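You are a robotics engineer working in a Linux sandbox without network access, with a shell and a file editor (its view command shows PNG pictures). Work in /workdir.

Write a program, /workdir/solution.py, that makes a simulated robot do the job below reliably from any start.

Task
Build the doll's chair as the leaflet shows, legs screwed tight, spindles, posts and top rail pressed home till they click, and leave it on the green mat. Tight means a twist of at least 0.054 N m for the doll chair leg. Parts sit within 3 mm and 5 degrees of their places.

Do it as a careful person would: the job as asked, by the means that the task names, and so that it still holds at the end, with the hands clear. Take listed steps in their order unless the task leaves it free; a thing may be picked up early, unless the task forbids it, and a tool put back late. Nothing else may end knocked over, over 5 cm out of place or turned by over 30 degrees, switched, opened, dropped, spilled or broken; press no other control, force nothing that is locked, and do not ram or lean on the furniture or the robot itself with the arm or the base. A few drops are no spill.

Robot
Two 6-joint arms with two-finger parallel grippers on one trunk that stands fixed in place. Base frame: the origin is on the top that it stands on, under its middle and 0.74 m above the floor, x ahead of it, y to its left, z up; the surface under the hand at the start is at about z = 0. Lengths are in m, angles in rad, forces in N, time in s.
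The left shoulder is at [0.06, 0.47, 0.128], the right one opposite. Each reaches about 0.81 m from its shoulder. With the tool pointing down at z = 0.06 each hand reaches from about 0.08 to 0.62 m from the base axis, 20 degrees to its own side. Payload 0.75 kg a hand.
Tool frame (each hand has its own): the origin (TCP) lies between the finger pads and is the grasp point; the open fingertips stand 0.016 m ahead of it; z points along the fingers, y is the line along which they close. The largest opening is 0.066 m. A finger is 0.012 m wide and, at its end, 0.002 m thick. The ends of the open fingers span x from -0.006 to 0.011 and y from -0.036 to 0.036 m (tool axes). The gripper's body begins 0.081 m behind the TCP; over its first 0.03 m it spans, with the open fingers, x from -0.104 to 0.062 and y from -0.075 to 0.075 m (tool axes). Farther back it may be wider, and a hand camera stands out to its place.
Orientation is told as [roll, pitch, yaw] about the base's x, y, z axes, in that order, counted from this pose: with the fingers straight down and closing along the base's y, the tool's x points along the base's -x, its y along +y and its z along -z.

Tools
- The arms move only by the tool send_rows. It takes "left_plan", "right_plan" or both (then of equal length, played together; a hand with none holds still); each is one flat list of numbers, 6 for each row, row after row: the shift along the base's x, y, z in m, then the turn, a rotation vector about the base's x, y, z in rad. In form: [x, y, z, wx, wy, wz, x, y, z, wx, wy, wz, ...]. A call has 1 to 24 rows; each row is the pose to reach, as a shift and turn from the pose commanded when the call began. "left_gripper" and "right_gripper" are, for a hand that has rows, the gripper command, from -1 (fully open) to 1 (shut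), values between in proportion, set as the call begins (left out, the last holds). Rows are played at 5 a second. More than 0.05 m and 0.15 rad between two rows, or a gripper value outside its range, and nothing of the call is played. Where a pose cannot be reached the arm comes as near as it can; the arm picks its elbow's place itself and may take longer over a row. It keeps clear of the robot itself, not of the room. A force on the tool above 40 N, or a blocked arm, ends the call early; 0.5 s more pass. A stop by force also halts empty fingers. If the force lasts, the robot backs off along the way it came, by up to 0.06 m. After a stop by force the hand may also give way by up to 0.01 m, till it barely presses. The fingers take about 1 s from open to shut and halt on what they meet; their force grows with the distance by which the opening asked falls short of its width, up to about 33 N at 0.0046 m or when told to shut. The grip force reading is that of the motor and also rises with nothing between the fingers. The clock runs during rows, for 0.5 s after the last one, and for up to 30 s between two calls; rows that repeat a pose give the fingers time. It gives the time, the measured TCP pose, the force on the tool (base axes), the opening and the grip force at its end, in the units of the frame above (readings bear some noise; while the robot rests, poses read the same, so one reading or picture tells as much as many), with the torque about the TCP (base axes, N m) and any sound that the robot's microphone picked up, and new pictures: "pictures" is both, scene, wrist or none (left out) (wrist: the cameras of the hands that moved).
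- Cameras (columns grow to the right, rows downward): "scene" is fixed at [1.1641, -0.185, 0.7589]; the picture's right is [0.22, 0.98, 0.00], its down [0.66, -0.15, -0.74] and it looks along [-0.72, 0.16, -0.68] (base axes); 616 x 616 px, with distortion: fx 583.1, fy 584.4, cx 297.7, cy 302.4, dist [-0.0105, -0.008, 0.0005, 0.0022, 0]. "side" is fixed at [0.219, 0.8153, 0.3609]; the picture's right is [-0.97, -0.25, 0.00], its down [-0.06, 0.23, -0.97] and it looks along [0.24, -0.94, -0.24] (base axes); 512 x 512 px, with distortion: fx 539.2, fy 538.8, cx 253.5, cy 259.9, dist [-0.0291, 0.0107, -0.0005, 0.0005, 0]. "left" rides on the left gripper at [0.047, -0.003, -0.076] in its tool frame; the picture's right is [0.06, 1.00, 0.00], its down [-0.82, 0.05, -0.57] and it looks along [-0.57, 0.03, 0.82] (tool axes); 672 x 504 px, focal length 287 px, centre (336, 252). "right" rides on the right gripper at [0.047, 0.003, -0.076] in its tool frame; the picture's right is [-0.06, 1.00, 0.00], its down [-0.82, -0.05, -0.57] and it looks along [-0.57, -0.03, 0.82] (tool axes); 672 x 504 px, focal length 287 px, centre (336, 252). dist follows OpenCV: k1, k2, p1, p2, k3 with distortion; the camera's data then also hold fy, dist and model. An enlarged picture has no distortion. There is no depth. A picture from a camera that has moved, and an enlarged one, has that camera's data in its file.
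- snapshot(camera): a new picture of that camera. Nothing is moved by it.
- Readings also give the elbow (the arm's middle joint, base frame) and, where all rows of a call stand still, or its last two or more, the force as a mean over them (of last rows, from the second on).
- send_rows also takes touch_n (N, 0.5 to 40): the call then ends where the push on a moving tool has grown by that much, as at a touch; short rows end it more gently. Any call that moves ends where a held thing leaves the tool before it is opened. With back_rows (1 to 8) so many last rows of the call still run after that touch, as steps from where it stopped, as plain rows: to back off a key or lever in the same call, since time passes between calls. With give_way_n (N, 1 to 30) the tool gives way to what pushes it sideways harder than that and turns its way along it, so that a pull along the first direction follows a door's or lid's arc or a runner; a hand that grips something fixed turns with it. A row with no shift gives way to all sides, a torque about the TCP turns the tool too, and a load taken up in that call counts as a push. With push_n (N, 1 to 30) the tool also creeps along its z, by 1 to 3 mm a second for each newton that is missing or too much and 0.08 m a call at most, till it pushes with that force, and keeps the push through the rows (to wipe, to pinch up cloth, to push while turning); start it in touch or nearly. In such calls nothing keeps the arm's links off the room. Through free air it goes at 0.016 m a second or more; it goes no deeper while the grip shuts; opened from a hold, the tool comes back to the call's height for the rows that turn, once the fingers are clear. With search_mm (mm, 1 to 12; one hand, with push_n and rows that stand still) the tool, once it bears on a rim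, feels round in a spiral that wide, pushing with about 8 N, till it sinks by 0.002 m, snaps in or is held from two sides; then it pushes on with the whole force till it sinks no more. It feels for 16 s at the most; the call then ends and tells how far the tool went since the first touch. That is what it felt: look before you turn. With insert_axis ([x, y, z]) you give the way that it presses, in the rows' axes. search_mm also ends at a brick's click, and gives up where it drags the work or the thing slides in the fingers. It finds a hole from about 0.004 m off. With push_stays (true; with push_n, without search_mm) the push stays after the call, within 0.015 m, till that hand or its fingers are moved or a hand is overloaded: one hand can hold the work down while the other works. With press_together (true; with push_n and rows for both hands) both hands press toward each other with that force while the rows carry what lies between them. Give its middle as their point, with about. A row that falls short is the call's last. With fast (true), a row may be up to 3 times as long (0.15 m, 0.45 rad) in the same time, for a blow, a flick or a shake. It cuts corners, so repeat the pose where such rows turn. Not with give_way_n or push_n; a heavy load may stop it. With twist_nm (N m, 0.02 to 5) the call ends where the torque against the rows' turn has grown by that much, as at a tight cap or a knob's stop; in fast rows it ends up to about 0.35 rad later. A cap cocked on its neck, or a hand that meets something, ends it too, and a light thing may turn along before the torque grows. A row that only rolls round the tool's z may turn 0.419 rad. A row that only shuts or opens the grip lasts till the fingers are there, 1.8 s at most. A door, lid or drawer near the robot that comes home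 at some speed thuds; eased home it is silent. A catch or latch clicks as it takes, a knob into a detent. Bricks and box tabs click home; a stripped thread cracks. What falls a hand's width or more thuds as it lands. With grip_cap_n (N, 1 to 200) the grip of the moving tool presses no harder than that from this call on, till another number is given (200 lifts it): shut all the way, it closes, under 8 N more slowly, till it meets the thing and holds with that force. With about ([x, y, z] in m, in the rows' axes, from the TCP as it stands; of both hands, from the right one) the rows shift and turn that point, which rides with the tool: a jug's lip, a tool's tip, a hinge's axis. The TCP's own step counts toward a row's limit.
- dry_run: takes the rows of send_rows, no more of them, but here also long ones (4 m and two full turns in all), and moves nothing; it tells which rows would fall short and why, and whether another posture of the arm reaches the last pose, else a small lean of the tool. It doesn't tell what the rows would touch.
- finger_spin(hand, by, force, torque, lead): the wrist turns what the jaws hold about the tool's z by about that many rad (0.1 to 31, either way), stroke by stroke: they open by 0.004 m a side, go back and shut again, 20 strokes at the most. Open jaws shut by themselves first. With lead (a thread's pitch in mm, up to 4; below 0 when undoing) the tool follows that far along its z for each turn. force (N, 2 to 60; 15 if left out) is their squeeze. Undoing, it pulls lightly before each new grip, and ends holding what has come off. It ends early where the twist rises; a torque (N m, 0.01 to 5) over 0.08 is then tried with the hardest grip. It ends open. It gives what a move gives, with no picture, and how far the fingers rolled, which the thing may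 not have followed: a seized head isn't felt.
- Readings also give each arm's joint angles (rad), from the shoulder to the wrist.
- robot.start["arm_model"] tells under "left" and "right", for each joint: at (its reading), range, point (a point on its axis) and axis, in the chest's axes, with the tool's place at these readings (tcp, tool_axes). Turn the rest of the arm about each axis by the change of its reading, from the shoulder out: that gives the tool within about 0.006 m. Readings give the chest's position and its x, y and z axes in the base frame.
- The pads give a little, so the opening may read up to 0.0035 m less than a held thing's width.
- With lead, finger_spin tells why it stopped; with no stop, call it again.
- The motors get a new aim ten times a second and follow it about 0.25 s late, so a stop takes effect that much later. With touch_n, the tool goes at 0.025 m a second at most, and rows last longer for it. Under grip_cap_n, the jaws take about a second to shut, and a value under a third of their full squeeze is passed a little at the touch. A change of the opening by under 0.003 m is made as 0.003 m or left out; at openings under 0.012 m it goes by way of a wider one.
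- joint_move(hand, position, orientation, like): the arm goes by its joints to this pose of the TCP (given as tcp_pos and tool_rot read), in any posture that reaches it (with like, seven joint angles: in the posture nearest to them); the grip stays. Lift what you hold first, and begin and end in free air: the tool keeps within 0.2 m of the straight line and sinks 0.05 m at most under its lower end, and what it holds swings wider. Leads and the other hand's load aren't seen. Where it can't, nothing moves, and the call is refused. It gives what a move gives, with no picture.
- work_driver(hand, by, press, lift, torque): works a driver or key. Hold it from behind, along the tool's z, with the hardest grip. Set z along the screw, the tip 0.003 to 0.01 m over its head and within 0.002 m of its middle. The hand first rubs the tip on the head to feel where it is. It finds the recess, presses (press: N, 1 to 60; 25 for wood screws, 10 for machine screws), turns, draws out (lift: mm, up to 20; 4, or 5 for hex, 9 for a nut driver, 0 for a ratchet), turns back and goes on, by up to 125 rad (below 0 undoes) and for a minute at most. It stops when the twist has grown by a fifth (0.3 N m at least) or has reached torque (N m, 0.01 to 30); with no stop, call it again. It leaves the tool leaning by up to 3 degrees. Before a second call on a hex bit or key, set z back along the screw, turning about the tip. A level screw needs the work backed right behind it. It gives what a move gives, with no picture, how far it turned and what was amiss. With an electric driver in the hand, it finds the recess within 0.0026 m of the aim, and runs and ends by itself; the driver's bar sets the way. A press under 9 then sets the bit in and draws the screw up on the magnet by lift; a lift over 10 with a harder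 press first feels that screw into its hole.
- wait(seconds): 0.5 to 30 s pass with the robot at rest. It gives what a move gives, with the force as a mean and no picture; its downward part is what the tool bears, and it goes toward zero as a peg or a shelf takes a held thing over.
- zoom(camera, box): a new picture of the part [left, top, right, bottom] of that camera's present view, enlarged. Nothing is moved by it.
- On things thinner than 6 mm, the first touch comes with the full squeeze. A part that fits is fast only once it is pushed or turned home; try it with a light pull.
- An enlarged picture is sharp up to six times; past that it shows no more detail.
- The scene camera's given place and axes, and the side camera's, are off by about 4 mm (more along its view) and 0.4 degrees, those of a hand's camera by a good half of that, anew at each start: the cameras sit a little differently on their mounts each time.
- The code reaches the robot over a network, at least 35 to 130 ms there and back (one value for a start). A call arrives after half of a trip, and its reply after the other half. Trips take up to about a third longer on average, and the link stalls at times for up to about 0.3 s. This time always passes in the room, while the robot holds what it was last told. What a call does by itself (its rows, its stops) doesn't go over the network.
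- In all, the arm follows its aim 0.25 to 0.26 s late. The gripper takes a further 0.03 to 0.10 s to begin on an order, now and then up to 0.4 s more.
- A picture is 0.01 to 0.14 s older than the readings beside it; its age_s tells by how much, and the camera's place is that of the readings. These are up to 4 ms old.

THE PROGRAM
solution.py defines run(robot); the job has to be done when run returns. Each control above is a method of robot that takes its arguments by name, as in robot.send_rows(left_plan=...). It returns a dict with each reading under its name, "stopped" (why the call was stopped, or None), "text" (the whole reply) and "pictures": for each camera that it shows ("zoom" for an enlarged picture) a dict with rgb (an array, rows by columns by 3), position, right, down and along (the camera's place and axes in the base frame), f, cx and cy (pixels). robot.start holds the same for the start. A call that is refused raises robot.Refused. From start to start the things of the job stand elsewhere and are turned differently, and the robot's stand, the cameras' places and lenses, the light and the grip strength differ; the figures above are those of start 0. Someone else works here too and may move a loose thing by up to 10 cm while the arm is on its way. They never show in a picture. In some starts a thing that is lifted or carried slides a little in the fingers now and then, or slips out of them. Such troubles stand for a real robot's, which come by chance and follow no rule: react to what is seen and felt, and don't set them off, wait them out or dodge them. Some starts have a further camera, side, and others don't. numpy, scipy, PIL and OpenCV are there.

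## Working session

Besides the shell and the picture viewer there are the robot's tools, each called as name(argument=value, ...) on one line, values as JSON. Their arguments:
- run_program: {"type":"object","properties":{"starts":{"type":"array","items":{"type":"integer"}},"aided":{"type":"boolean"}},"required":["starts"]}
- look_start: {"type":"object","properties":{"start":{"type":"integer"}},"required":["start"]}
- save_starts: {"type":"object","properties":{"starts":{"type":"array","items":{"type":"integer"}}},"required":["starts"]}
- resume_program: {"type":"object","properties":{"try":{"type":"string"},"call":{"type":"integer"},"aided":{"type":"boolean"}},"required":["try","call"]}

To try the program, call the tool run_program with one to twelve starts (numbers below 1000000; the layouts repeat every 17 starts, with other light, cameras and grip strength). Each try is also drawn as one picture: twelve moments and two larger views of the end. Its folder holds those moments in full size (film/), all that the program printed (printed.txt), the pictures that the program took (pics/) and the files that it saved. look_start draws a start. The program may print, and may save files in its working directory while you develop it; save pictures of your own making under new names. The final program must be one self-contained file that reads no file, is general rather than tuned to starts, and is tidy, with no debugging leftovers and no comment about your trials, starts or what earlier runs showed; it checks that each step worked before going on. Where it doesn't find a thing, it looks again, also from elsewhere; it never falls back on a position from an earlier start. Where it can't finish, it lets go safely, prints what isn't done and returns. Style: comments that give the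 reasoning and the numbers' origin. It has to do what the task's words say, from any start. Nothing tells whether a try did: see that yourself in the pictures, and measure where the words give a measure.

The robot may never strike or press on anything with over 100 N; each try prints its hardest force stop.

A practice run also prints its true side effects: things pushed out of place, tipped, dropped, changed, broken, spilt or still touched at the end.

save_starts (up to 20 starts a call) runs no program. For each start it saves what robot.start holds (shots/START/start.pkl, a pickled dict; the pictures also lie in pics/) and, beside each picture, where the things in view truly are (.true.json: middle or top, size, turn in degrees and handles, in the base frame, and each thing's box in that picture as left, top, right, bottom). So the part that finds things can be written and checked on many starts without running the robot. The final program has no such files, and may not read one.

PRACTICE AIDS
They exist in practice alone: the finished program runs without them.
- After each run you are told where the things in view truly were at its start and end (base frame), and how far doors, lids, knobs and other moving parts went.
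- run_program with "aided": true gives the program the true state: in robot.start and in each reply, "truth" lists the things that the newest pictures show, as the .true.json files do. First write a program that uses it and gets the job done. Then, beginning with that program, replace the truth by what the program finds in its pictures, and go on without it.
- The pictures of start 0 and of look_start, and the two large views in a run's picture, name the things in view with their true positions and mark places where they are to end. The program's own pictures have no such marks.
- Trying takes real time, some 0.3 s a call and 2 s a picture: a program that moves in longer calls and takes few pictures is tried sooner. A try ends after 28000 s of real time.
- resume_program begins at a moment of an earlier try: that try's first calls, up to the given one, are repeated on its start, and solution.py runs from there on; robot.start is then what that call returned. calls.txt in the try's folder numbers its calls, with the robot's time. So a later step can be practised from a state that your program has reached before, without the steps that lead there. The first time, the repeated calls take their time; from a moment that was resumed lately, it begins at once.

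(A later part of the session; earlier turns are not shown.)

```bash
cd /workdir; cat src/j_skills.py src/j_work.py
```

```text
# ---------------------------------------------------------------- handling

BACK = pose([0, 0, -0.05])  # a grip is approached and left along the fingers
HOVER = 0.035
FLANK = np.array([0.0115, 0, 0.002])  # on the lower side of the shut fingers, which is level at a tilt of 1.3


def spin(angle):
    return pose(axes=rot(EZ * angle))


def rod_grip(height, tilt, depth=0.0):
    """Tool pose in a rod's frame; the rod passes at that height, depth ahead of the TCP."""
    axes = tool_axes(0, tilt)
    return pose(EZ * height - axes[:, 2] * depth, axes)


def shallow_grips(kind, height, tilts):
    """Grips with the fingertips' lowest corner level with the side of a rod, to take it when it lies."""
    return [(rod_grip(height, tilt, FINGERTIP - (0.9 * kind.girth - 0.007 * np.cos(tilt)) / np.sin(tilt)) @ spin(roll), 0.3 + 0.2 * tilt)
            for tilt in tilts for roll in (0, np.pi)]


class Hands(Finder):
    """Skills that need one arm to work and the other to watch or hold."""

    def best_spin(self, arm, part, T, grip, obstacles, play, drop=0.0):
        """Rating and tool pose of the best way to have a grip on a part at T, with that play of the fingers.
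        To let go of a rod, the fingertips may keep it from the table by a drop."""
        options = [T @ spin(angle) @ grip for angle in part.spins]
        lying = abs(T[2, 2]) < 0.5  # then the fingertips have to come down on the table
        if lying:
            options = [G for G in options if G[2, 3] + FINGERTIP * G[2, 2] > T[2, 3] - part.girth - 0.001 - drop]
        rated = [(arm.rate([G @ BACK, shifted(G, EZ * (0.007 + drop) * lying), shifted(G, EZ * HOVER)], obstacles, part.width + play), G)
                 for G in options]
        return max(rated, key=lambda r: r[0], default=(-9.0, None))

    def plan_grip(self, arm, parts, goal, grips):
        """Rating, part and tool pose of the best way to take one of some like parts so that it can be put
        at the goal. Grips are tool poses in the part's frame, each with its merit."""
        best = (0.0, None, None)
        for grip, merit in sorted(grips, key=lambda g: -g[1]):
            if merit <= best[0]:
                break
            place, _ = self.best_spin(arm, parts[0], goal, grip, self.things(arm, parts[:1]), 0.004)
            for part in parts:
                if place * merit > best[0]:
                    pick, G = self.best_spin(arm, part, part.T, grip, self.things(arm, [part]), 0.02)
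                    best = max(best, (min(pick, place) * merit, part, G), key=lambda b: b[0])
        return best

    def approach(self, arm, T, opening, margin=0.02):
        """Bring the empty hand to a pose, with its fingers that far open."""
        self.put_aside(arm)
        self.travel(arm, arm.posture(T), margin, **arm.jaws(opening))

    def pick(self, arm, part, G, force):
        """Take a part in the tool pose G, after a last look from close by."""
        grip, tip = inv(part.T) @ G, 0.005 if isinstance(part.parent, Tray) else 0.03
        self.approach(arm, G @ BACK, part.width + 0.02, 0.03)
        pictures = [self.look(owner, part.corners(), 0.025) for owner in (arm, self.scene)]
        free = freedoms(part.T, np.diag([0.006, 0.006, 0.001 + 0.08 * tip]), np.diag([tip, tip, 0.05]))
        T, quality = self.fit([part], part.T, free, pictures)
        self.note("pick", part.name, mm(difference(T, part.T)), quality.round(2))
        self.keep("pick", pictures, [part], T)
        if quality.mean() < 0.42:
            part.lost = part.parent is None
            raise Trouble(f"the {part.name} is not where it was")
        moved, part.T, q = difference(T, part.T), T, arm.inverse(T @ grip, arm.q)
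        if q is None or norm(moved[:3]) > 0.018 or norm(moved[3:]) > 0.2 or arm.clearance(q, self.things(arm, [part]), PALM) < 0:
            raise Trouble(f"the {part.name} needs another grip")
        arm.glide(T @ grip, 0.008)
        arm.settle(T @ grip, tolerance=0.001, tries=4)
        arm.take(part, force)
        part.attach(arm)
        arm.glide(shifted(arm.T, EZ * HOVER), 0.006)

    def carried_to(self, arm, part, T):
        """The tool pose that puts a held part at T with the least turn."""
        now = part.T
        turn = between(now[:3, 2], T[:3, 2]) if isinstance(part, Rod) else difference(T, now)[3:]
        return shifted(turned(arm.T, turn, now[:3, 3]), T[:3, 3] - now[:3, 3])

    def bring(self, arm, part, T):
        """The posture that holds a part just above a pose."""
        rating, G = self.best_spin(arm, part, T, inv(part.local), self.things(arm), 0.004, 0.008)
        if rating <= 0:
            raise Trouble(f"no room for the hand with the {part.name}")
        return arm.posture(shifted(G, EZ * HOVER))

    def offer(self, arm, part, mouth):
        """Hold a part over its place (mouth: its pose in the seat's frame as it first touches) and
        measure both with the scene camera and the other hand's."""
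        T = self.seat.T @ mouth
        q = self.bring(arm, part, T)
        points = np.vstack([T[:3, 3], part.balls(shifted(T, EZ * HOVER))[:, :3]])
        across = arm.forward(q)[:2, 1]  # along this line the pads fix it
        self.watch(self.other(arm), {part: points}, q, 2 * np.outer(across, across))
        self.travel(arm, q)
        arm.settle(arm.forward(q), tolerance=0.002, tries=2)
        self.inspect(arm, part)

    def lay(self, arm, part, T):
        """Put a held part down."""
        self.travel(arm, self.bring(arm, part, T), 0.02)
        self.place_held(arm, part, [self.look(owner, part.corners()) for owner in (self.scene, arm)])
        G = self.carried_to(arm, part, T)
        arm.glide(shifted(G, EZ * 0.008))
        arm.settle(shifted(G, EZ * 0.005), tolerance=0.002, tries=2)
        arm.glide(shifted(G, -EZ * 0.002), 0.002, free=False)
        part.parent, part.local = None, T
        self.release(arm, 0.02)
        self.park(arm)
        self.locate([part])

    def put_aside(self, arm):
        """Lay down what a hand holds, if anything."""
        part, best = self.load(arm), (0.0, None)
        if part is None:
            return
        for T in itertools.islice(self.free_places(arm, part), 200):
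            best = max(best, (self.best_spin(arm, part, T, inv(part.local), self.things(arm), 0.02, 0.008)[0], T), key=lambda b: b[0])
            if best[0] > 0.7:
                break
        if best[1] is None:
            raise Trouble(f"no place to lay the {part.name} down")
        self.lay(arm, part, best[1])

    def inspect(self, arm, part):
        both = np.vstack([part.corners(), self.seat.corners()])
        pictures = [self.look(owner, both) for owner in (self.scene, self.other(arm))]
        if not self.place_work(pictures):
            raise Trouble("the seat is not where it was")
        pictures.append(self.look(arm, part.corners()))
        found = any(self.place_held(arm, part, pictures, spread) for spread in (1, 4))
        self.keep("inspect", pictures, [part] + self.work)
        if not found:
            raise Trouble(f"the {part.name} is not in the fingers")

    def enter(self, arm, rod, mouth, depth):
        """Lower a held rod until its tip has sunk that far into its hole."""
        for _ in range(3):
            T = self.seat.T @ mouth
            G, tip = self.carried_to(arm, rod, T), rod.local[:3, 3]
            arm.glide(shifted(G, EZ * 0.008))
            arm.settle(shifted(G, EZ * 0.008), tip, 0.001, 3)
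            arm.settle(shifted(G, EZ * 0.003), tip)
            self.note("above", mm(rod.T[:3, 3] - T[:3, 3]))
            arm.glide(shifted(G, -EZ * (depth + 0.003)), 0.002, free=False)
            if T[2, 3] - rod.T[2, 3] < depth - 0.001:
                self.push(arm, shifted(G, -EZ * depth), rod.T[:3, 3], 9)
            sunk = T[2, 3] - rod.T[2, 3]
            self.note("enter", mm(sunk), mm(rod.T[:3, 3] - T[:3, 3]))
            if sunk > depth - 0.002:
                self.inspect(arm, rod)
                off = apply(inv(self.seat.T @ mouth), rod.T[:3, 3])
                self.note("entered", mm(off))
                if norm(off[:2]) < (0.005 if depth else 0.002) and off[2] < 0.0024 - depth:
                    return
            arm.glide(shifted(G, EZ * 0.02))
            self.inspect(arm, rod)
        raise Trouble(f"the {rod.name} does not go into its hole")

    def release(self, arm, play, back=BACK):
        """Open the fingers by some play and draw them off."""
        arm.grip(arm.opening + play)
        arm.glide(arm.T @ back, 0.007)

    def plan_hold(self, arm, spots, busy):
        """Rating, spot and tool pose of the best way to press on the seat with the fingertips, at one of
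        some spots with their merit, keeping clear of the balls busy."""
        obstacles, best = self.things(arm, [self.seat]) + [balls(busy)], (0.0, None, None)
        for spot, merit in sorted(spots, key=lambda s: -s[1]):
            for aside in (0, 0.3, -0.3, 0.6, -0.6, 0.9, -0.9):
                for tilt, roll in itertools.product((0.4, 0.6, 0.8, 1.0), (0, np.pi)):
                    worth = merit * (1 - 0.1 * abs(aside))
                    axes = tool_axes(heading(spot - arm.shoulder) + aside, tilt, roll)
                    G = pose(spot - axes @ [-0.006 if roll else 0.008, 0, FINGERTIP], axes)  # the tip's lowest corner
                    if worth > best[0]:
                        best = max(best, (worth * arm.rate([shifted(G, EZ * 0.03), G], obstacles, 0.014), spot, G), key=lambda b: b[0])
        return best

    def hold_down(self, arm, spots, busy, force):
        _, spot, G = self.plan_hold(arm, spots, busy)
        if G is None:
            raise Trouble("no room to hold the seat")
        self.note("hold", round(_, 2), mm(spot))
        self.approach(arm, shifted(G, EZ * 0.03), 0.014)
        arm.glide(shifted(G, EZ * 0.008))
        arm.settle(shifted(G, EZ * 0.004), tolerance=0.002, tries=3)
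        arm.glide(G, 0.002, free=False)
        arm.command([arm.aim + share * arm.lean(spot, -EZ * force) for share in (0.3, 0.6, 1)])
        self.note("held down", mm(difference(arm.T, G)[:3]))
        if arm.T[2, 3] < G[2, 3] - 0.005:
            raise Trouble("the fingertips missed the seat")

    def let_up(self, arm):
        arm.glide(shifted(arm.T, EZ * 0.03), 0.008)

    def push(self, arm, G, point, most):
        """Push down on a point with a force that grows up to the most, or till something clicks, and keep
        the hand from drifting aside from G."""
        q, trim, clicks = arm.inverse(G, arm.q), np.zeros(6), self.clicks
        rest = q - arm.lag(q, arm.way)
        for force in np.arange(3, most + 1, 3):
            arm.command([rest + trim + arm.lean(point, -EZ * force)])
            miss = difference(G, arm.T)
            self.note("push", force, mm(miss), arm.force)
            # At a reading of 40 N the robot would stop by itself and lose its aim.
            if self.clicks > clicks or miss[2] > 0.012 or norm(arm.force) > 33:
                break
            trim += 0.6 * np.linalg.solve(arm.jacobian(arm.q, arm.T[:3, 3]), miss * [1, 1, 0, 1, 1, 1])
        arm.command([rest + share * (arm.aim - rest) for share in (0.66, 0.33, 0)])
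        arm.relax()

    def press_top(self, arm, part, top):
        """Press on a point of a part with the flank of the shut fingers; a grip slides on it at 22 N. Tells
        whether it clicked."""
        obstacles, options = self.things(arm, [part]), []
        for tilt, angle in itertools.product((1.2, 1.3), ROUND):
            axes = tool_axes(heading(arm.T[:3, 2]) + angle, tilt)
            G = pose(top - axes @ FLANK, axes)
            rating = min(arm.rate([shifted(G, EZ * 0.02), G], obstacles, 0.0), 0.5) * (1 - 0.2 * abs(wrap(angle)))
            options.append((rating, G))
        rating, G = max(options, key=lambda option: option[0])
        if rating <= 0:
            raise Trouble(f"no room to press the {part.name}")
        self.approach(arm, shifted(G, EZ * 0.015), 0, 0.01)
        arm.settle(shifted(G, EZ * 0.004), FLANK, 0.001, 4)
        arm.glide(G, 0.002, free=False)
        clicks = self.clicks
        self.push(arm, G, top, 48)
        self.note("pressed", round(rating, 2), self.clicks - clicks, self.true(part))
        arm.glide(shifted(G, EZ * 0.02))
        return self.clicks > clicks

    def loose(self, kind, arm):
        """Parts of a kind that are not fitted yet, the nearest to the arm first."""
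        found = [part for part in self.parts if isinstance(part, kind) and part.parent is not self.seat]
        return sorted(found, key=lambda part: norm(part.T[:3, 3] - arm.shoulder))

    def free_places(self, arm, part):
        """Random poses in which a part can lie on a tray or on the table, among the other things and in
        the scene camera's sight."""
        trays = [tray for tray in self.parts if isinstance(tray, Tray)]
        known = np.vstack([thing.corners() for thing in trays + [self.mat, self.leaflet]])
        hull, things = cv2.convexHull(np.float32(known[:, :2])), self.things(arm, [part])
        work, view = np.vstack([fitted.balls() for fitted in self.work]), self.scene.lens
        for _ in range(6000):
            T = pose(arm.shoulder * [1, 1, 0] + self.draw.uniform(0.3, 0.6) * level(self.draw.uniform(-1.5, 1.5)))
            T = shifted(T @ spin(self.draw.uniform(0, 2 * np.pi)) @ part.rests[-1], EZ * self.floor(T[:3, 3]))
            points = part.balls(T)[:, :3] + EZ * 0.005  # raised clear of what it lies on
            if (all(cv2.pointPolygonTest(hull, point[:2].tolist(), False) > 0 for point in points[[0, -1]])
                    and min(thing.obstacle()(points).min() for thing in (self.mat, self.leaflet)) > 0.04
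                    and min((distance(points) - part.beads[:, 3]).min() for distance in things) > 0.003
                    and in_sight(view.eye, points, work).all() and view.inside(view.project(points)).all()):
                yield T

    def plan_restage(self, carrier, arm, part, goal, grips, least):
        """Rating, place and first grip of a way to lay a part down from where it can be taken to its goal."""
        now, best = part.T, (least, None, None)
        ahead = [(grip, merit) for grip, merit in grips if self.best_spin(arm, part, goal, grip, self.things(arm, [part]), 0.004)[0] > 0.1]
        for count, T in enumerate(itertools.islice(self.free_places(carrier, part), 300)):
            part.T = T
            second = self.plan_grip(arm, [part], goal, ahead)[0]
            part.T = now
            if second > best[0]:
                first, _, G = self.plan_grip(carrier, [part], T, grips)
                best = max(best, (min(first, second), T, G), key=lambda b: b[0])
            if best[0] > 0.7 - count / 400:
                break
        return best

    def fetch(self, arm, kind, goal, grips, force):
        """Get a part of a kind into the fingers, in a grip with which it can be put at the goal."""
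        held = self.load(arm)
        if isinstance(held, kind) and self.best_spin(arm, held, goal, inv(held.local), self.things(arm), 0.004)[0] > 0.1:
            return held
        for hand in self.arms:
            self.put_aside(hand)
        for tray in {part.parent for part in self.loose(kind, arm)} - {None}:
            self.check_tray(tray)
        rating, part, G = self.plan_grip(arm, self.loose(kind, arm), goal, grips)
        if rating < 0.15:
            stray = self.loose(kind, arm)[0]
            for carrier in (arm, self.other(arm)):
                _, T, first = self.plan_restage(carrier, arm, stray, goal, grips, max(2 * rating, 0.08))
                self.note("restage", carrier.name, round(rating, 2), round(_, 2), T is not None and mm(flat_place(T)))
                if T is not None:
                    self.pick(carrier, stray, first, force)
                    self.lay(carrier, stray, T)
                    rating, part, G = self.plan_grip(arm, [stray], goal, grips)
                    break
        if rating < 0.05:
            raise Trouble(f"no grip on the {kind.name}")
        self.note("fetch", kind.name, round(rating, 2))
        self.pick(arm, part, G, force)
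        return part


# ---------------------------------------------------------------- moving the work

LEG_GRIP = 0.106  # above the stud's tip
STOOL_HEIGHT = SEAT_SIZE[2] + Leg.length - Leg.shank
WIDE_BACK = pose([0, 0, -0.07])
Move = collections.namedtuple("Move", "rating arm grip part path")  # the grip is a tool pose in the seat's frame


class Mover(Hands):
    """Carries the seat with all that is fitted to it. It is lifted: sliding it round takes more twist
    than a grip on a leg can give."""

    def leg_grips(self):
        """The fingers close along the line to the seat's middle, so that its weight bears on the pads and
        not on their friction."""
        return [(leg.local @ spin(heading(inv(leg.local)[:3, 3]) + angle) @ rod_grip(LEG_GRIP, tilt), leg, 1 - abs(tilt))
                for tilt in (0, 0.3, -0.3) for leg in self.work if isinstance(leg, Leg) for angle in (np.pi / 2, -np.pi / 2)]

    def edge_grips(self):
        """The fingers lie 45 mm deep on the seat's faces, half way between two legs."""
        grips, seat = [], block(np.eye(4), SEAT_SIZE)
        for side, slant, face in itertools.product(range(4), np.radians(np.arange(-40, 41, 10)), (EZ, -EZ)):
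            out = level(side * np.pi / 2 + slant)
            grip = pose(level(side * np.pi / 2) * SEAT_SIZE / 2 - 0.03 * out, np.c_[np.cross(out, face), face, -out])
            if np.min(seat(apply(grip, PALM[:, :3])) - PALM[:, 3]) > 0.005:
                grips.append((grip, self.seat, 1 - 0.2 * abs(slant)))
        return grips

    def hops(self, goal, around):
        """Paths of the seat, 25 mm clear of the mat, to over a goal, each with a rating of its room."""
        start, back = self.seat.T, inv(self.seat.T)
        load = np.vstack([part.balls(back @ part.T) for part in self.work])
        step = difference(goal, start)
        for whole_turn in (0, 2 * np.pi)[:1 + (norm(step[3:]) > 2.5)]:
            path, room = [], 1.0
            for share in np.linspace(0, 1, 13):
                T = stepped(start, share * (step - whole_turn * np.r_[0, 0, 0, unit(step[3:])]))
                path.append(shifted(T, EZ * max(MAT_TOP + 0.025 - np.min(apply(T, load[:, :3])[:, 2] - load[:, 3]), 0)))
                room = min(room, *((distance(apply(path[-1], load[:, :3])) - load[:, 3]).min() / 0.02 for distance in around))
            yield path + [goal], room

    def plan_move(self, arms, grips, goals, least=0.0):
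        """The best way to bring the seat to one of the goals (poses with their merit), or None."""
        best, hops = None, {}
        for arm in arms:
            around = self.things(arm, self.work)
            for grip, part, firm in grips:
                G, opening = self.seat.T @ grip, part.width + 0.028
                first = arm.rate([G @ WIDE_BACK, G], self.things(arm, [part]), opening)
                for index, (goal, worth) in sorted(enumerate(goals), key=lambda g: -g[1][1]):
                    merit = firm * worth
                    if first * merit <= least:
                        break
                    ends = min(first, arm.rate([goal @ grip, goal @ grip @ WIDE_BACK], around, opening))
                    if ends * merit <= least:
                        continue
                    hops[index] = hops.get(index) or list(self.hops(goal, around))
                    for path, room in hops[index]:
                        rating = merit * min(ends, room, arm.rate([G] + [T @ grip for T in path], around, part.width))
                        if rating > least:
                            least, best = rating, Move(rating, arm, grip, part, path)
        return best

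    def stand_by(self, move):
        """Bring the other arm to watch while one makes a move."""
        back = inv(self.seat.T)
        work = [part.balls(T @ back @ part.T) for part in self.work for T in move.path]
        postures = [move.arm.posture(T @ move.grip) for T in [self.seat.T] + move.path]
        self.watch(self.other(move.arm), {self.seat: apply(move.path[-1], INSERTS)}, postures[-1],
                   busy=work + [move.arm.balls(q) for q in postures])

    def place_aloft(self):
        """Find how the work hangs in the hand that holds it."""
        seat, pictures = self.seat, self.look_at_work()
        for spread in (1, 3):
            T, quality = self.fit(self.work, seat.T, spread * freedoms(seat.T, np.eye(3) * 0.005, np.eye(3) * 0.04), pictures)
            self.note("aloft", mm(difference(T, seat.T)), quality.round(2))
            if quality.mean() > 0.42:
                seat.T = T
                self.keep("aloft", pictures, self.work)
                return
        raise Trouble("the work does not hang as it should")

    def take_work(self, move):
        arm, seat = move.arm, self.seat
        self.approach(arm, seat.T @ move.grip @ WIDE_BACK, move.part.width + 0.028)
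        if seat.parent is not None:
            self.place_aloft()
        elif not self.place_work(self.look_at_work()):
            raise Trouble("the seat is not where it was")
        arm.glide(seat.T @ move.grip, 0.008)
        arm.settle(seat.T @ move.grip, tolerance=0.001, tries=4)
        arm.take(move.part, 200)
        self.note("taken", arm.opening, mm(difference(arm.T, seat.T @ move.grip)))
        seat.attach(arm)

    def leave_work(self, move):
        move.arm.bias = move.arm.unloaded  # what it has learnt since is the sag under the load
        move.arm.relax()
        self.release(move.arm, 0.028, WIDE_BACK)

    def carry_work(self, move):
        arm, grip = move.arm, inv(self.seat.local)
        arm.glide(move.path[0] @ grip, 0.004)
        arm.glide([T @ grip for T in move.path[1:-1]], 0.012)
        self.note("carried", arm.opening, mm(difference(arm.T, move.path[-2] @ grip)), mm(self.seat.T[:3, 3]), self.true(self.seat))
        if not arm.holds():
            raise Trouble("the work slipped out of the fingers")

    def set_down(self, move):
        arm, seat = move.arm, self.seat
        self.place_aloft()
        arm.glide(shifted(move.path[-1] @ inv(seat.local), -EZ * 0.002), 0.003, free=False)
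        seat.parent, seat.local = None, move.path[-1]
        self.leave_work(move)
        if not self.place_work(self.look_at_work(), arm.T[:3, 3]):
            raise Trouble("the seat is not where it should be")

    def move_work(self, arms, grips, goals):
        move = self.plan_move(arms, grips, goals)
        if move is None:
            raise Trouble("no way to move the work")
        self.stand_by(move)
        self.take_work(move)
        self.carry_work(move)
        self.set_down(move)
```

```bash
cd /workdir; sed -n 1,260p src/k_job.py
```

```text
# ---------------------------------------------------------------- the legs

LEG_GRIPS = [(rod_grip(height, tilt, depth), merit - 0.1 * tilt) for tilt in np.arange(0.4, 1.35, 0.15)
             for height, depth, merit in ((0.114, 0.002, 1), (0.122, 0.007, 0.7))]  # the second reaches farther
LEG_GRIPS += shallow_grips(Leg, 0.1, (0.7, 0.85, 1.0, 1.15, 1.3, 1.45))
THUMB_SPOTS = np.array([(x, y, -11) for y, row in ((-55, (0, 28, -28)), (55, (0, 22, -22)), (0, (66, -66, 0)), (-15, (66, -66)))
                        for x in row]) / 1000  # on the seat's underside, clear of the legs


def leg_place(insert, depth):
    """Pose of a leg in the seat's frame with its stud that deep in an insert."""
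    return pose(insert + EZ * depth, FLIPPED)


class LegFitter(Mover):
    """Screws the legs into the upturned seat and stands the stool up."""

    def vacant(self, place):
        """Whether an insert or hole of the seat has no part in it."""
        return all(norm(part.local[:3, 3] - place) > 0.015 for part in self.work[1:])

    def over_leg(self, arm, T):
        """Tool pose for a grip from straight above on a leg at T, the wrist rolled back."""
        return pose(apply(T, EZ * LEG_GRIP), tool_axes(heading(T[:3, 3] - arm.shoulder), roll=-2.4))

    def fit_leg(self):
        arm, free = self.right, [insert for insert in INSERTS if self.vacant(insert)]
        if self.load(arm) is None:
            self.make_way_for_legs(free)
        insert = max(free, key=lambda insert: self.ease(self.seat.T, insert))
        mouth = leg_place(insert, 0)
        leg = self.fetch(arm, Leg, self.seat.T @ mouth, LEG_GRIPS, 25)
        self.offer(arm, leg, mouth)
        self.enter(arm, leg, mouth, 0.004)  # the stud drops that far before its thread bites
        leg.parent, leg.local, leg.home = self.seat, leg_place(insert, 0.004), leg_place(insert, leg.shank)
        self.release(arm, 0.016)

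    def make_way_for_legs(self, free):
        """Bring the farthest leg, and one of the free inserts, within the right hand's reach."""
        arm = self.right
        far, leaflet = self.loose(Leg, arm)[-1], [self.leaflet.obstacle()]
        if not self.tray.drawn and far.parent is self.tray and all(
                self.best_spin(arm, far, far.T, grip, leaflet, 0.014)[0] * merit < 0.3 for grip, merit in LEG_GRIPS):
            self.draw_tray()

        def best(T):
            return max(self.ease(T, insert) for insert in free)
        for _ in range(3):
            if len(free) < 4 and best(self.seat.T) < 0.6:
                self.turn_seat(best)

    def screw(self, leg):
        arm, helper = self.right, self.left
        G = self.over_leg(arm, leg.T)
        self.approach(arm, shifted(G, EZ * 0.05), 0.036)
        q = arm.inverse(G, arm.q)
        sweep = np.vstack([arm.balls(np.r_[q[:5], roll]) for roll in np.linspace(-2.9, 2.9, 14)])
        spots = [(spot, min(norm(spot - leg.T[:3, 3]) / 0.1, 1)) for spot in apply(self.seat.T, THUMB_SPOTS)]
        self.hold_down(helper, spots, sweep, 10)
        pictures = [self.look(owner, self.seat.corners(), 0.03) for owner in (self.scene, arm)]
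        self.place_work(pictures)
        self.keep("screw", pictures, self.work)
        G = self.over_leg(arm, leg.T)
        arm.glide(G, 0.008)
        self.wind(arm, G[:3, 3])
        self.note("wound", mm(difference(arm.T, G)[:3]), self.true(leg))
        leg.local, leg.fast = leg.home, True
        arm.grip(0.034)
        self.let_up(helper)
        arm.glide(arm.T @ BACK, 0.01)

    def wind(self, arm, spot):
        """Turn a leg in, with the TCP at that spot, until it resists. Held with 18 N it slips at about
        0.2 N m, which is well over what is asked and spares the thread. The seat shifts a little as the
        leg turns; shut fingers tell where it is along one line, so each grip is at right angles to the
        last."""
        def felt():
            return spot + arm.T[:3, 1] * ((arm.T[:3, 3] - spot) @ arm.T[:3, 1])

        resisted = False
        for _ in range(12):
            arm.settle(pose(spot, rot(between(arm.T[:3, 2], -EZ)) @ arm.T[:3, :3]), tolerance=0.001, tries=4)
            arm.relax()
            arm.grip(0, 18, 6)
            width, spot = arm.opening, felt()
            if abs(width - Leg.width) > 0.005:
                raise Trouble("the leg is not between the fingers")
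            if resisted:
                twists = []
                for _ in range(4):
                    arm.roll(0.035)
                    twists.append(-arm.twist)
                self.note("prove", np.round(twists, 2), arm.opening)
                if np.mean(twists[1:]) > 0.12:  # the joint's own friction reads as 0.03 N m
                    return
            resisted = False
            log = []  #dev
            while not resisted and arm.aim[5] < 2.3:
                arm.roll(0.39)
                resisted = -arm.twist > 0.11 or arm.opening < width - 0.0015
                log.append(-arm.twist)  #dev
            spot = felt()
            self.note("wind", np.round(log, 2), width, arm.opening, mm(arm.T[:3, 3]), mm(spot))
            arm.grip(0.034, rows=3)
            arm.roll(-np.pi * next(half for half in (1.5, 0.5, -0.5) if arm.aim[5] - half * np.pi > -2.85))
        raise Trouble("the leg does not get tight")

    def draw_tray(self):
        """The leaflet stands under the right upper arm, which comes down on it when it stretches for the
        farthest leg. So the tray is taken by its rim and drawn 3 cm nearer, well within what may be."""
        arm, tray, options = self.right, self.tray, []
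        pull = -0.034 * level(heading(tray.T[:3, 3] - arm.shoulder))
        rim = tray.half - tray.width / 2
        spots = [(x, rim[1], 0) for x in np.arange(0.03, 0.1, 0.01)] + [(rim[0], y, np.pi / 2) for y in np.arange(0.075, 0.12, 0.01)]
        for x, y, angle in spots:
            for half_turn in (0, np.pi):
                G = tray.T @ pose([x, y, tray.floor + 0.003 + FINGERTIP], tool_axes(angle + half_turn))
                lever = abs(np.cross(G[:3, 3] - tray.T[:3, 3], unit(pull))[2])  # would swing the tray
                rating = min(arm.rate([G @ BACK, G], self.things(arm, [tray]), 0.026),
                             arm.rate([G, shifted(G, pull)], [self.leaflet.obstacle()], 0.026))
                options.append((rating * (1 - 6 * lever), G))
        rating, G = max(options, key=lambda option: option[0])
        self.note("tray", round(rating, 2), mm(apply(inv(tray.T), G[:3, 3])))
        if rating <= 0:
            raise Trouble("no grip on the tray")
        self.approach(arm, G @ BACK, 0.026)
        arm.glide(shifted(G, EZ * 0.012))
        arm.settle(shifted(G, EZ * 0.006), tolerance=0.002, tries=3)
        arm.glide(shifted(G, -EZ * 0.005), 0.002, free=False)  # till a fingertip rests on the tray's floor
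        arm.take(tray, 20)
        self.note("rim", arm.opening, mm(difference(arm.T, G)[:3]))
        before, tray.drawn = arm.T[:3, 3], True
        arm.glide(shifted(G, pull), 0.003, free=False)
        tray.T = shifted(tray.T, (arm.T[:3, 3] - before) * [1, 1, 0])
        self.note("drawn", mm(arm.T[:3, 3] - before), self.true(tray))
        self.release(arm, 0.012)

    def ease(self, T, insert):
        """From 1 down to 0 as an insert of a seat at T turns away from the right shoulder. Farther round,
        a hand that points straight down cannot reach it, or the left hand finds no room beside it."""
        off = heading(T[:3, :3] @ insert) - heading(self.right.shoulder - T[:3, 3]) - 0.1
        return float(np.clip(1 - (wrap(off) / 1.15) ** 2, 0.01, 1))

    def turn_seat(self, merit):
        """Turn the upturned seat to a pose of greater merit."""
        self.locate([self.mat])
        poses = [(upturned_seat(*self.mat.T[:2, 3], heading(self.seat.T[:3, 0]) + turn), turn) for turn in wrap(ROUND)]
        self.move_work([self.right], self.leg_grips(), [(T, merit(T) * (1 - 0.03 * abs(turn))) for T, turn in poses])

    def standing(self):
        """Poses in which the chair may stand, with their merit. The left hand reaches all the holes only
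        if the back faces it and is as near as the mat allows."""
        towards = heading(self.left.shoulder - self.mat.T[:3, 3])
        place = np.r_[self.mat.T[:2, 3], MAT_TOP + STOOL_HEIGHT - SEAT_SIZE[2] / 2] + 0.025 * level(towards)
        return [(pose(place, rot(EZ * (towards - np.pi / 2 + off))), 1 - 2 * abs(off)) for off in (0, 0.13, -0.13)]

    def plan_rolls(self):
        """Poses in which the right hand can hold the upturned stool out, each with the left hand's move
        from there to a standing pose; the best last."""
        seat, now, rolls = self.seat, self.seat.T, []
        nearer = -level(heading(self.mat.T[:3, 3] - self.right.shoulder))
        for yaw, shift, height in itertools.product(ROUND, (0.06, 0.02), (0.13, 0.1)):
            seat.T = T = shifted(upturned_seat(*self.mat.T[:2, 3], yaw), nearer * shift + EZ * height)
            least = 0.7 * max([roll.rating for _, roll in rolls], default=0)
            if self.plan_move([self.right], self.leg_grips(), [(T, 1)], 0.4):
                roll = self.plan_move([self.left], self.edge_grips(), self.standing(), least)
                rolls += [(T, roll)] if roll else []
        seat.T = now
        return sorted(rolls, key=lambda r: r[1].rating)

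    def stand_up(self):
        """No one grip can turn the stool over, as the hand would end inside the table. So the right hand
        holds it up by a leg, and the left takes it by the seat's edge and rolls it over."""
        self.locate([self.mat])
        rolls = self.plan_rolls()
        for _ in range(3 if rolls else 0):
            wanted, top = rolls[-1]
            lifts = ((self.plan_move([self.right], self.leg_grips(), [(T, 1)], 0.3), roll)
                     for T, roll in rolls[::-1] if roll.rating > 0.7 * top.rating)
            lift, roll = next((pair for pair in lifts if pair[0]), (None, None))
            self.note("flip", round(top.rating, 2), lift and (round(lift.rating, 2), round(roll.rating, 2)))
            if lift:
                break
            self.turn_seat(lambda T: 0.51 + 0.49 * T[:3, 0] @ wanted[:3, 0])
        else:
            raise Trouble("no way to turn the stool over")
        self.stand_by(lift)
        self.take_work(lift)
        self.carry_work(lift)
        self.take_work(roll)
        self.leave_work(lift)
        self.park(self.right)
        self.carry_work(roll)
        self.set_down(roll)


# ---------------------------------------------------------------- the back

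def rail_grip(angle, tilt, roll):
    """Tool pose in the rail's frame, leaning along it. The part of the fingers that lies on the rail has
    its middle at that angle of the arc."""
    return pose(on_arc(angle) + level(-angle) * 0.012 * tilt ** 3 + EZ * 0.013, tool_axes(-angle, tilt, roll))


RAIL_GRIPS = [(rail_grip(angle, tilt, roll), 1 - abs(angle) - 0.3 * abs(tilt))
              for angle in (0, -0.2, 0.2) for tilt in np.arange(-0.75, 0.8, 0.15) for roll in (0, np.pi)]
UPRIGHT_GRIPS = [(rod_grip(0.104, tilt, 0.005), 0.9 + 0.07 * tilt) for tilt in (1.45, 1.3, 1.15, 1.0)]
UPRIGHT_GRIPS += shallow_grips(Spindle, 0.1, (1.3, 1.45, 1.6))
TIP_GRIPS = [rod_grip(0.111, tilt, 0.011) for tilt in (0.8, 1.0, 1.2, 1.4)]
UPRIGHTS = [(Spindle, hole) for hole in HOLES[1:6]] + [(Post, hole) for hole in HOLES[[0, 6]]]  # in the leaflet's order
FRONT_SPOTS = np.array([(x, y, 0.011) for x in (-0.04, 0, 0.04) for y in (-0.04, -0.02)])
STARTED = 0.005                                          # an upright stands in its hole this far above home
RAIL_HOME = pose(HOLES[3] + EZ * (0.106 + Rail.height / 2))


class BackFitter(LegFitter):
    """Presses the spindles, the posts and the top rail home."""

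    def steady(self, arm, busy):
        """Hold the seat's front down: the holes lie behind the rear legs, so a push on them tips the chair."""
        spots = [(apply(self.seat.T, spot), 1 - 4 * norm(spot[:2] - [0, -0.04])) for spot in FRONT_SPOTS]
        self.hold_down(arm, spots, busy, 8)

    def fit_upright(self, kind, hole):
        arm, mouth, started = self.left, pose(hole), pose(hole + EZ * (STARTED - kind.shank))
        rod = self.fetch(arm, kind, self.seat.T @ started, UPRIGHT_GRIPS, 200)
        self.offer(arm, rod, mouth)
        self.enter(arm, rod, mouth, 0.0)
        self.steady(self.right, arm.balls())
        clicks = self.clicks
        self.start_upright(rod, started)
        self.release(arm, 0.005, inv(arm.T) @ shifted(arm.T, EZ * 0.045))
        clicked = self.clicks > clicks or self.press_top(arm, rod, rod.ends[1])
        self.let_up(self.right)
        self.judge(rod, clicked)

    def start_upright(self, rod, started):
        """Push a held upright in far enough to stand. Beside its hole it would fall when let go, so the
        cameras check its height. In doubt it counts as in: pulling it out would tip the chair."""
        arm, clicks = self.left, self.clicks
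        G = self.carried_to(arm, rod, self.seat.T @ started)
        rod.parent, rod.local, rod.home = self.seat, started, shifted(started, -EZ * STARTED)
        for force in (12, 18):
            self.push(arm, G, G[:3, 3], force)
            if self.clicks > clicks:
                return
            pictures = [self.look(owner, rod.corners(), 0.02) for owner in (self.scene, *self.arms)]
            T, quality = self.fit([rod], rod.T, freedoms(rod.T, np.eye(3) * 0.003, np.eye(3) * 0.03), pictures)
            self.note("started", mm(T[:3, 3] - rod.T[:3, 3]), quality.round(2))
            self.keep("started", pictures, [rod], T)
            if T[2, 3] < rod.T[2, 3] + 0.0025 or np.sum(quality > 0.35) < 2:
                return
        rod.parent, rod.local = arm, inv(arm.T) @ T
        raise Trouble(f"the {rod.name} stands beside its hole")

    def press_again(self, part):
        self.inspect_back([part])
        if isinstance(part, Rail):
```

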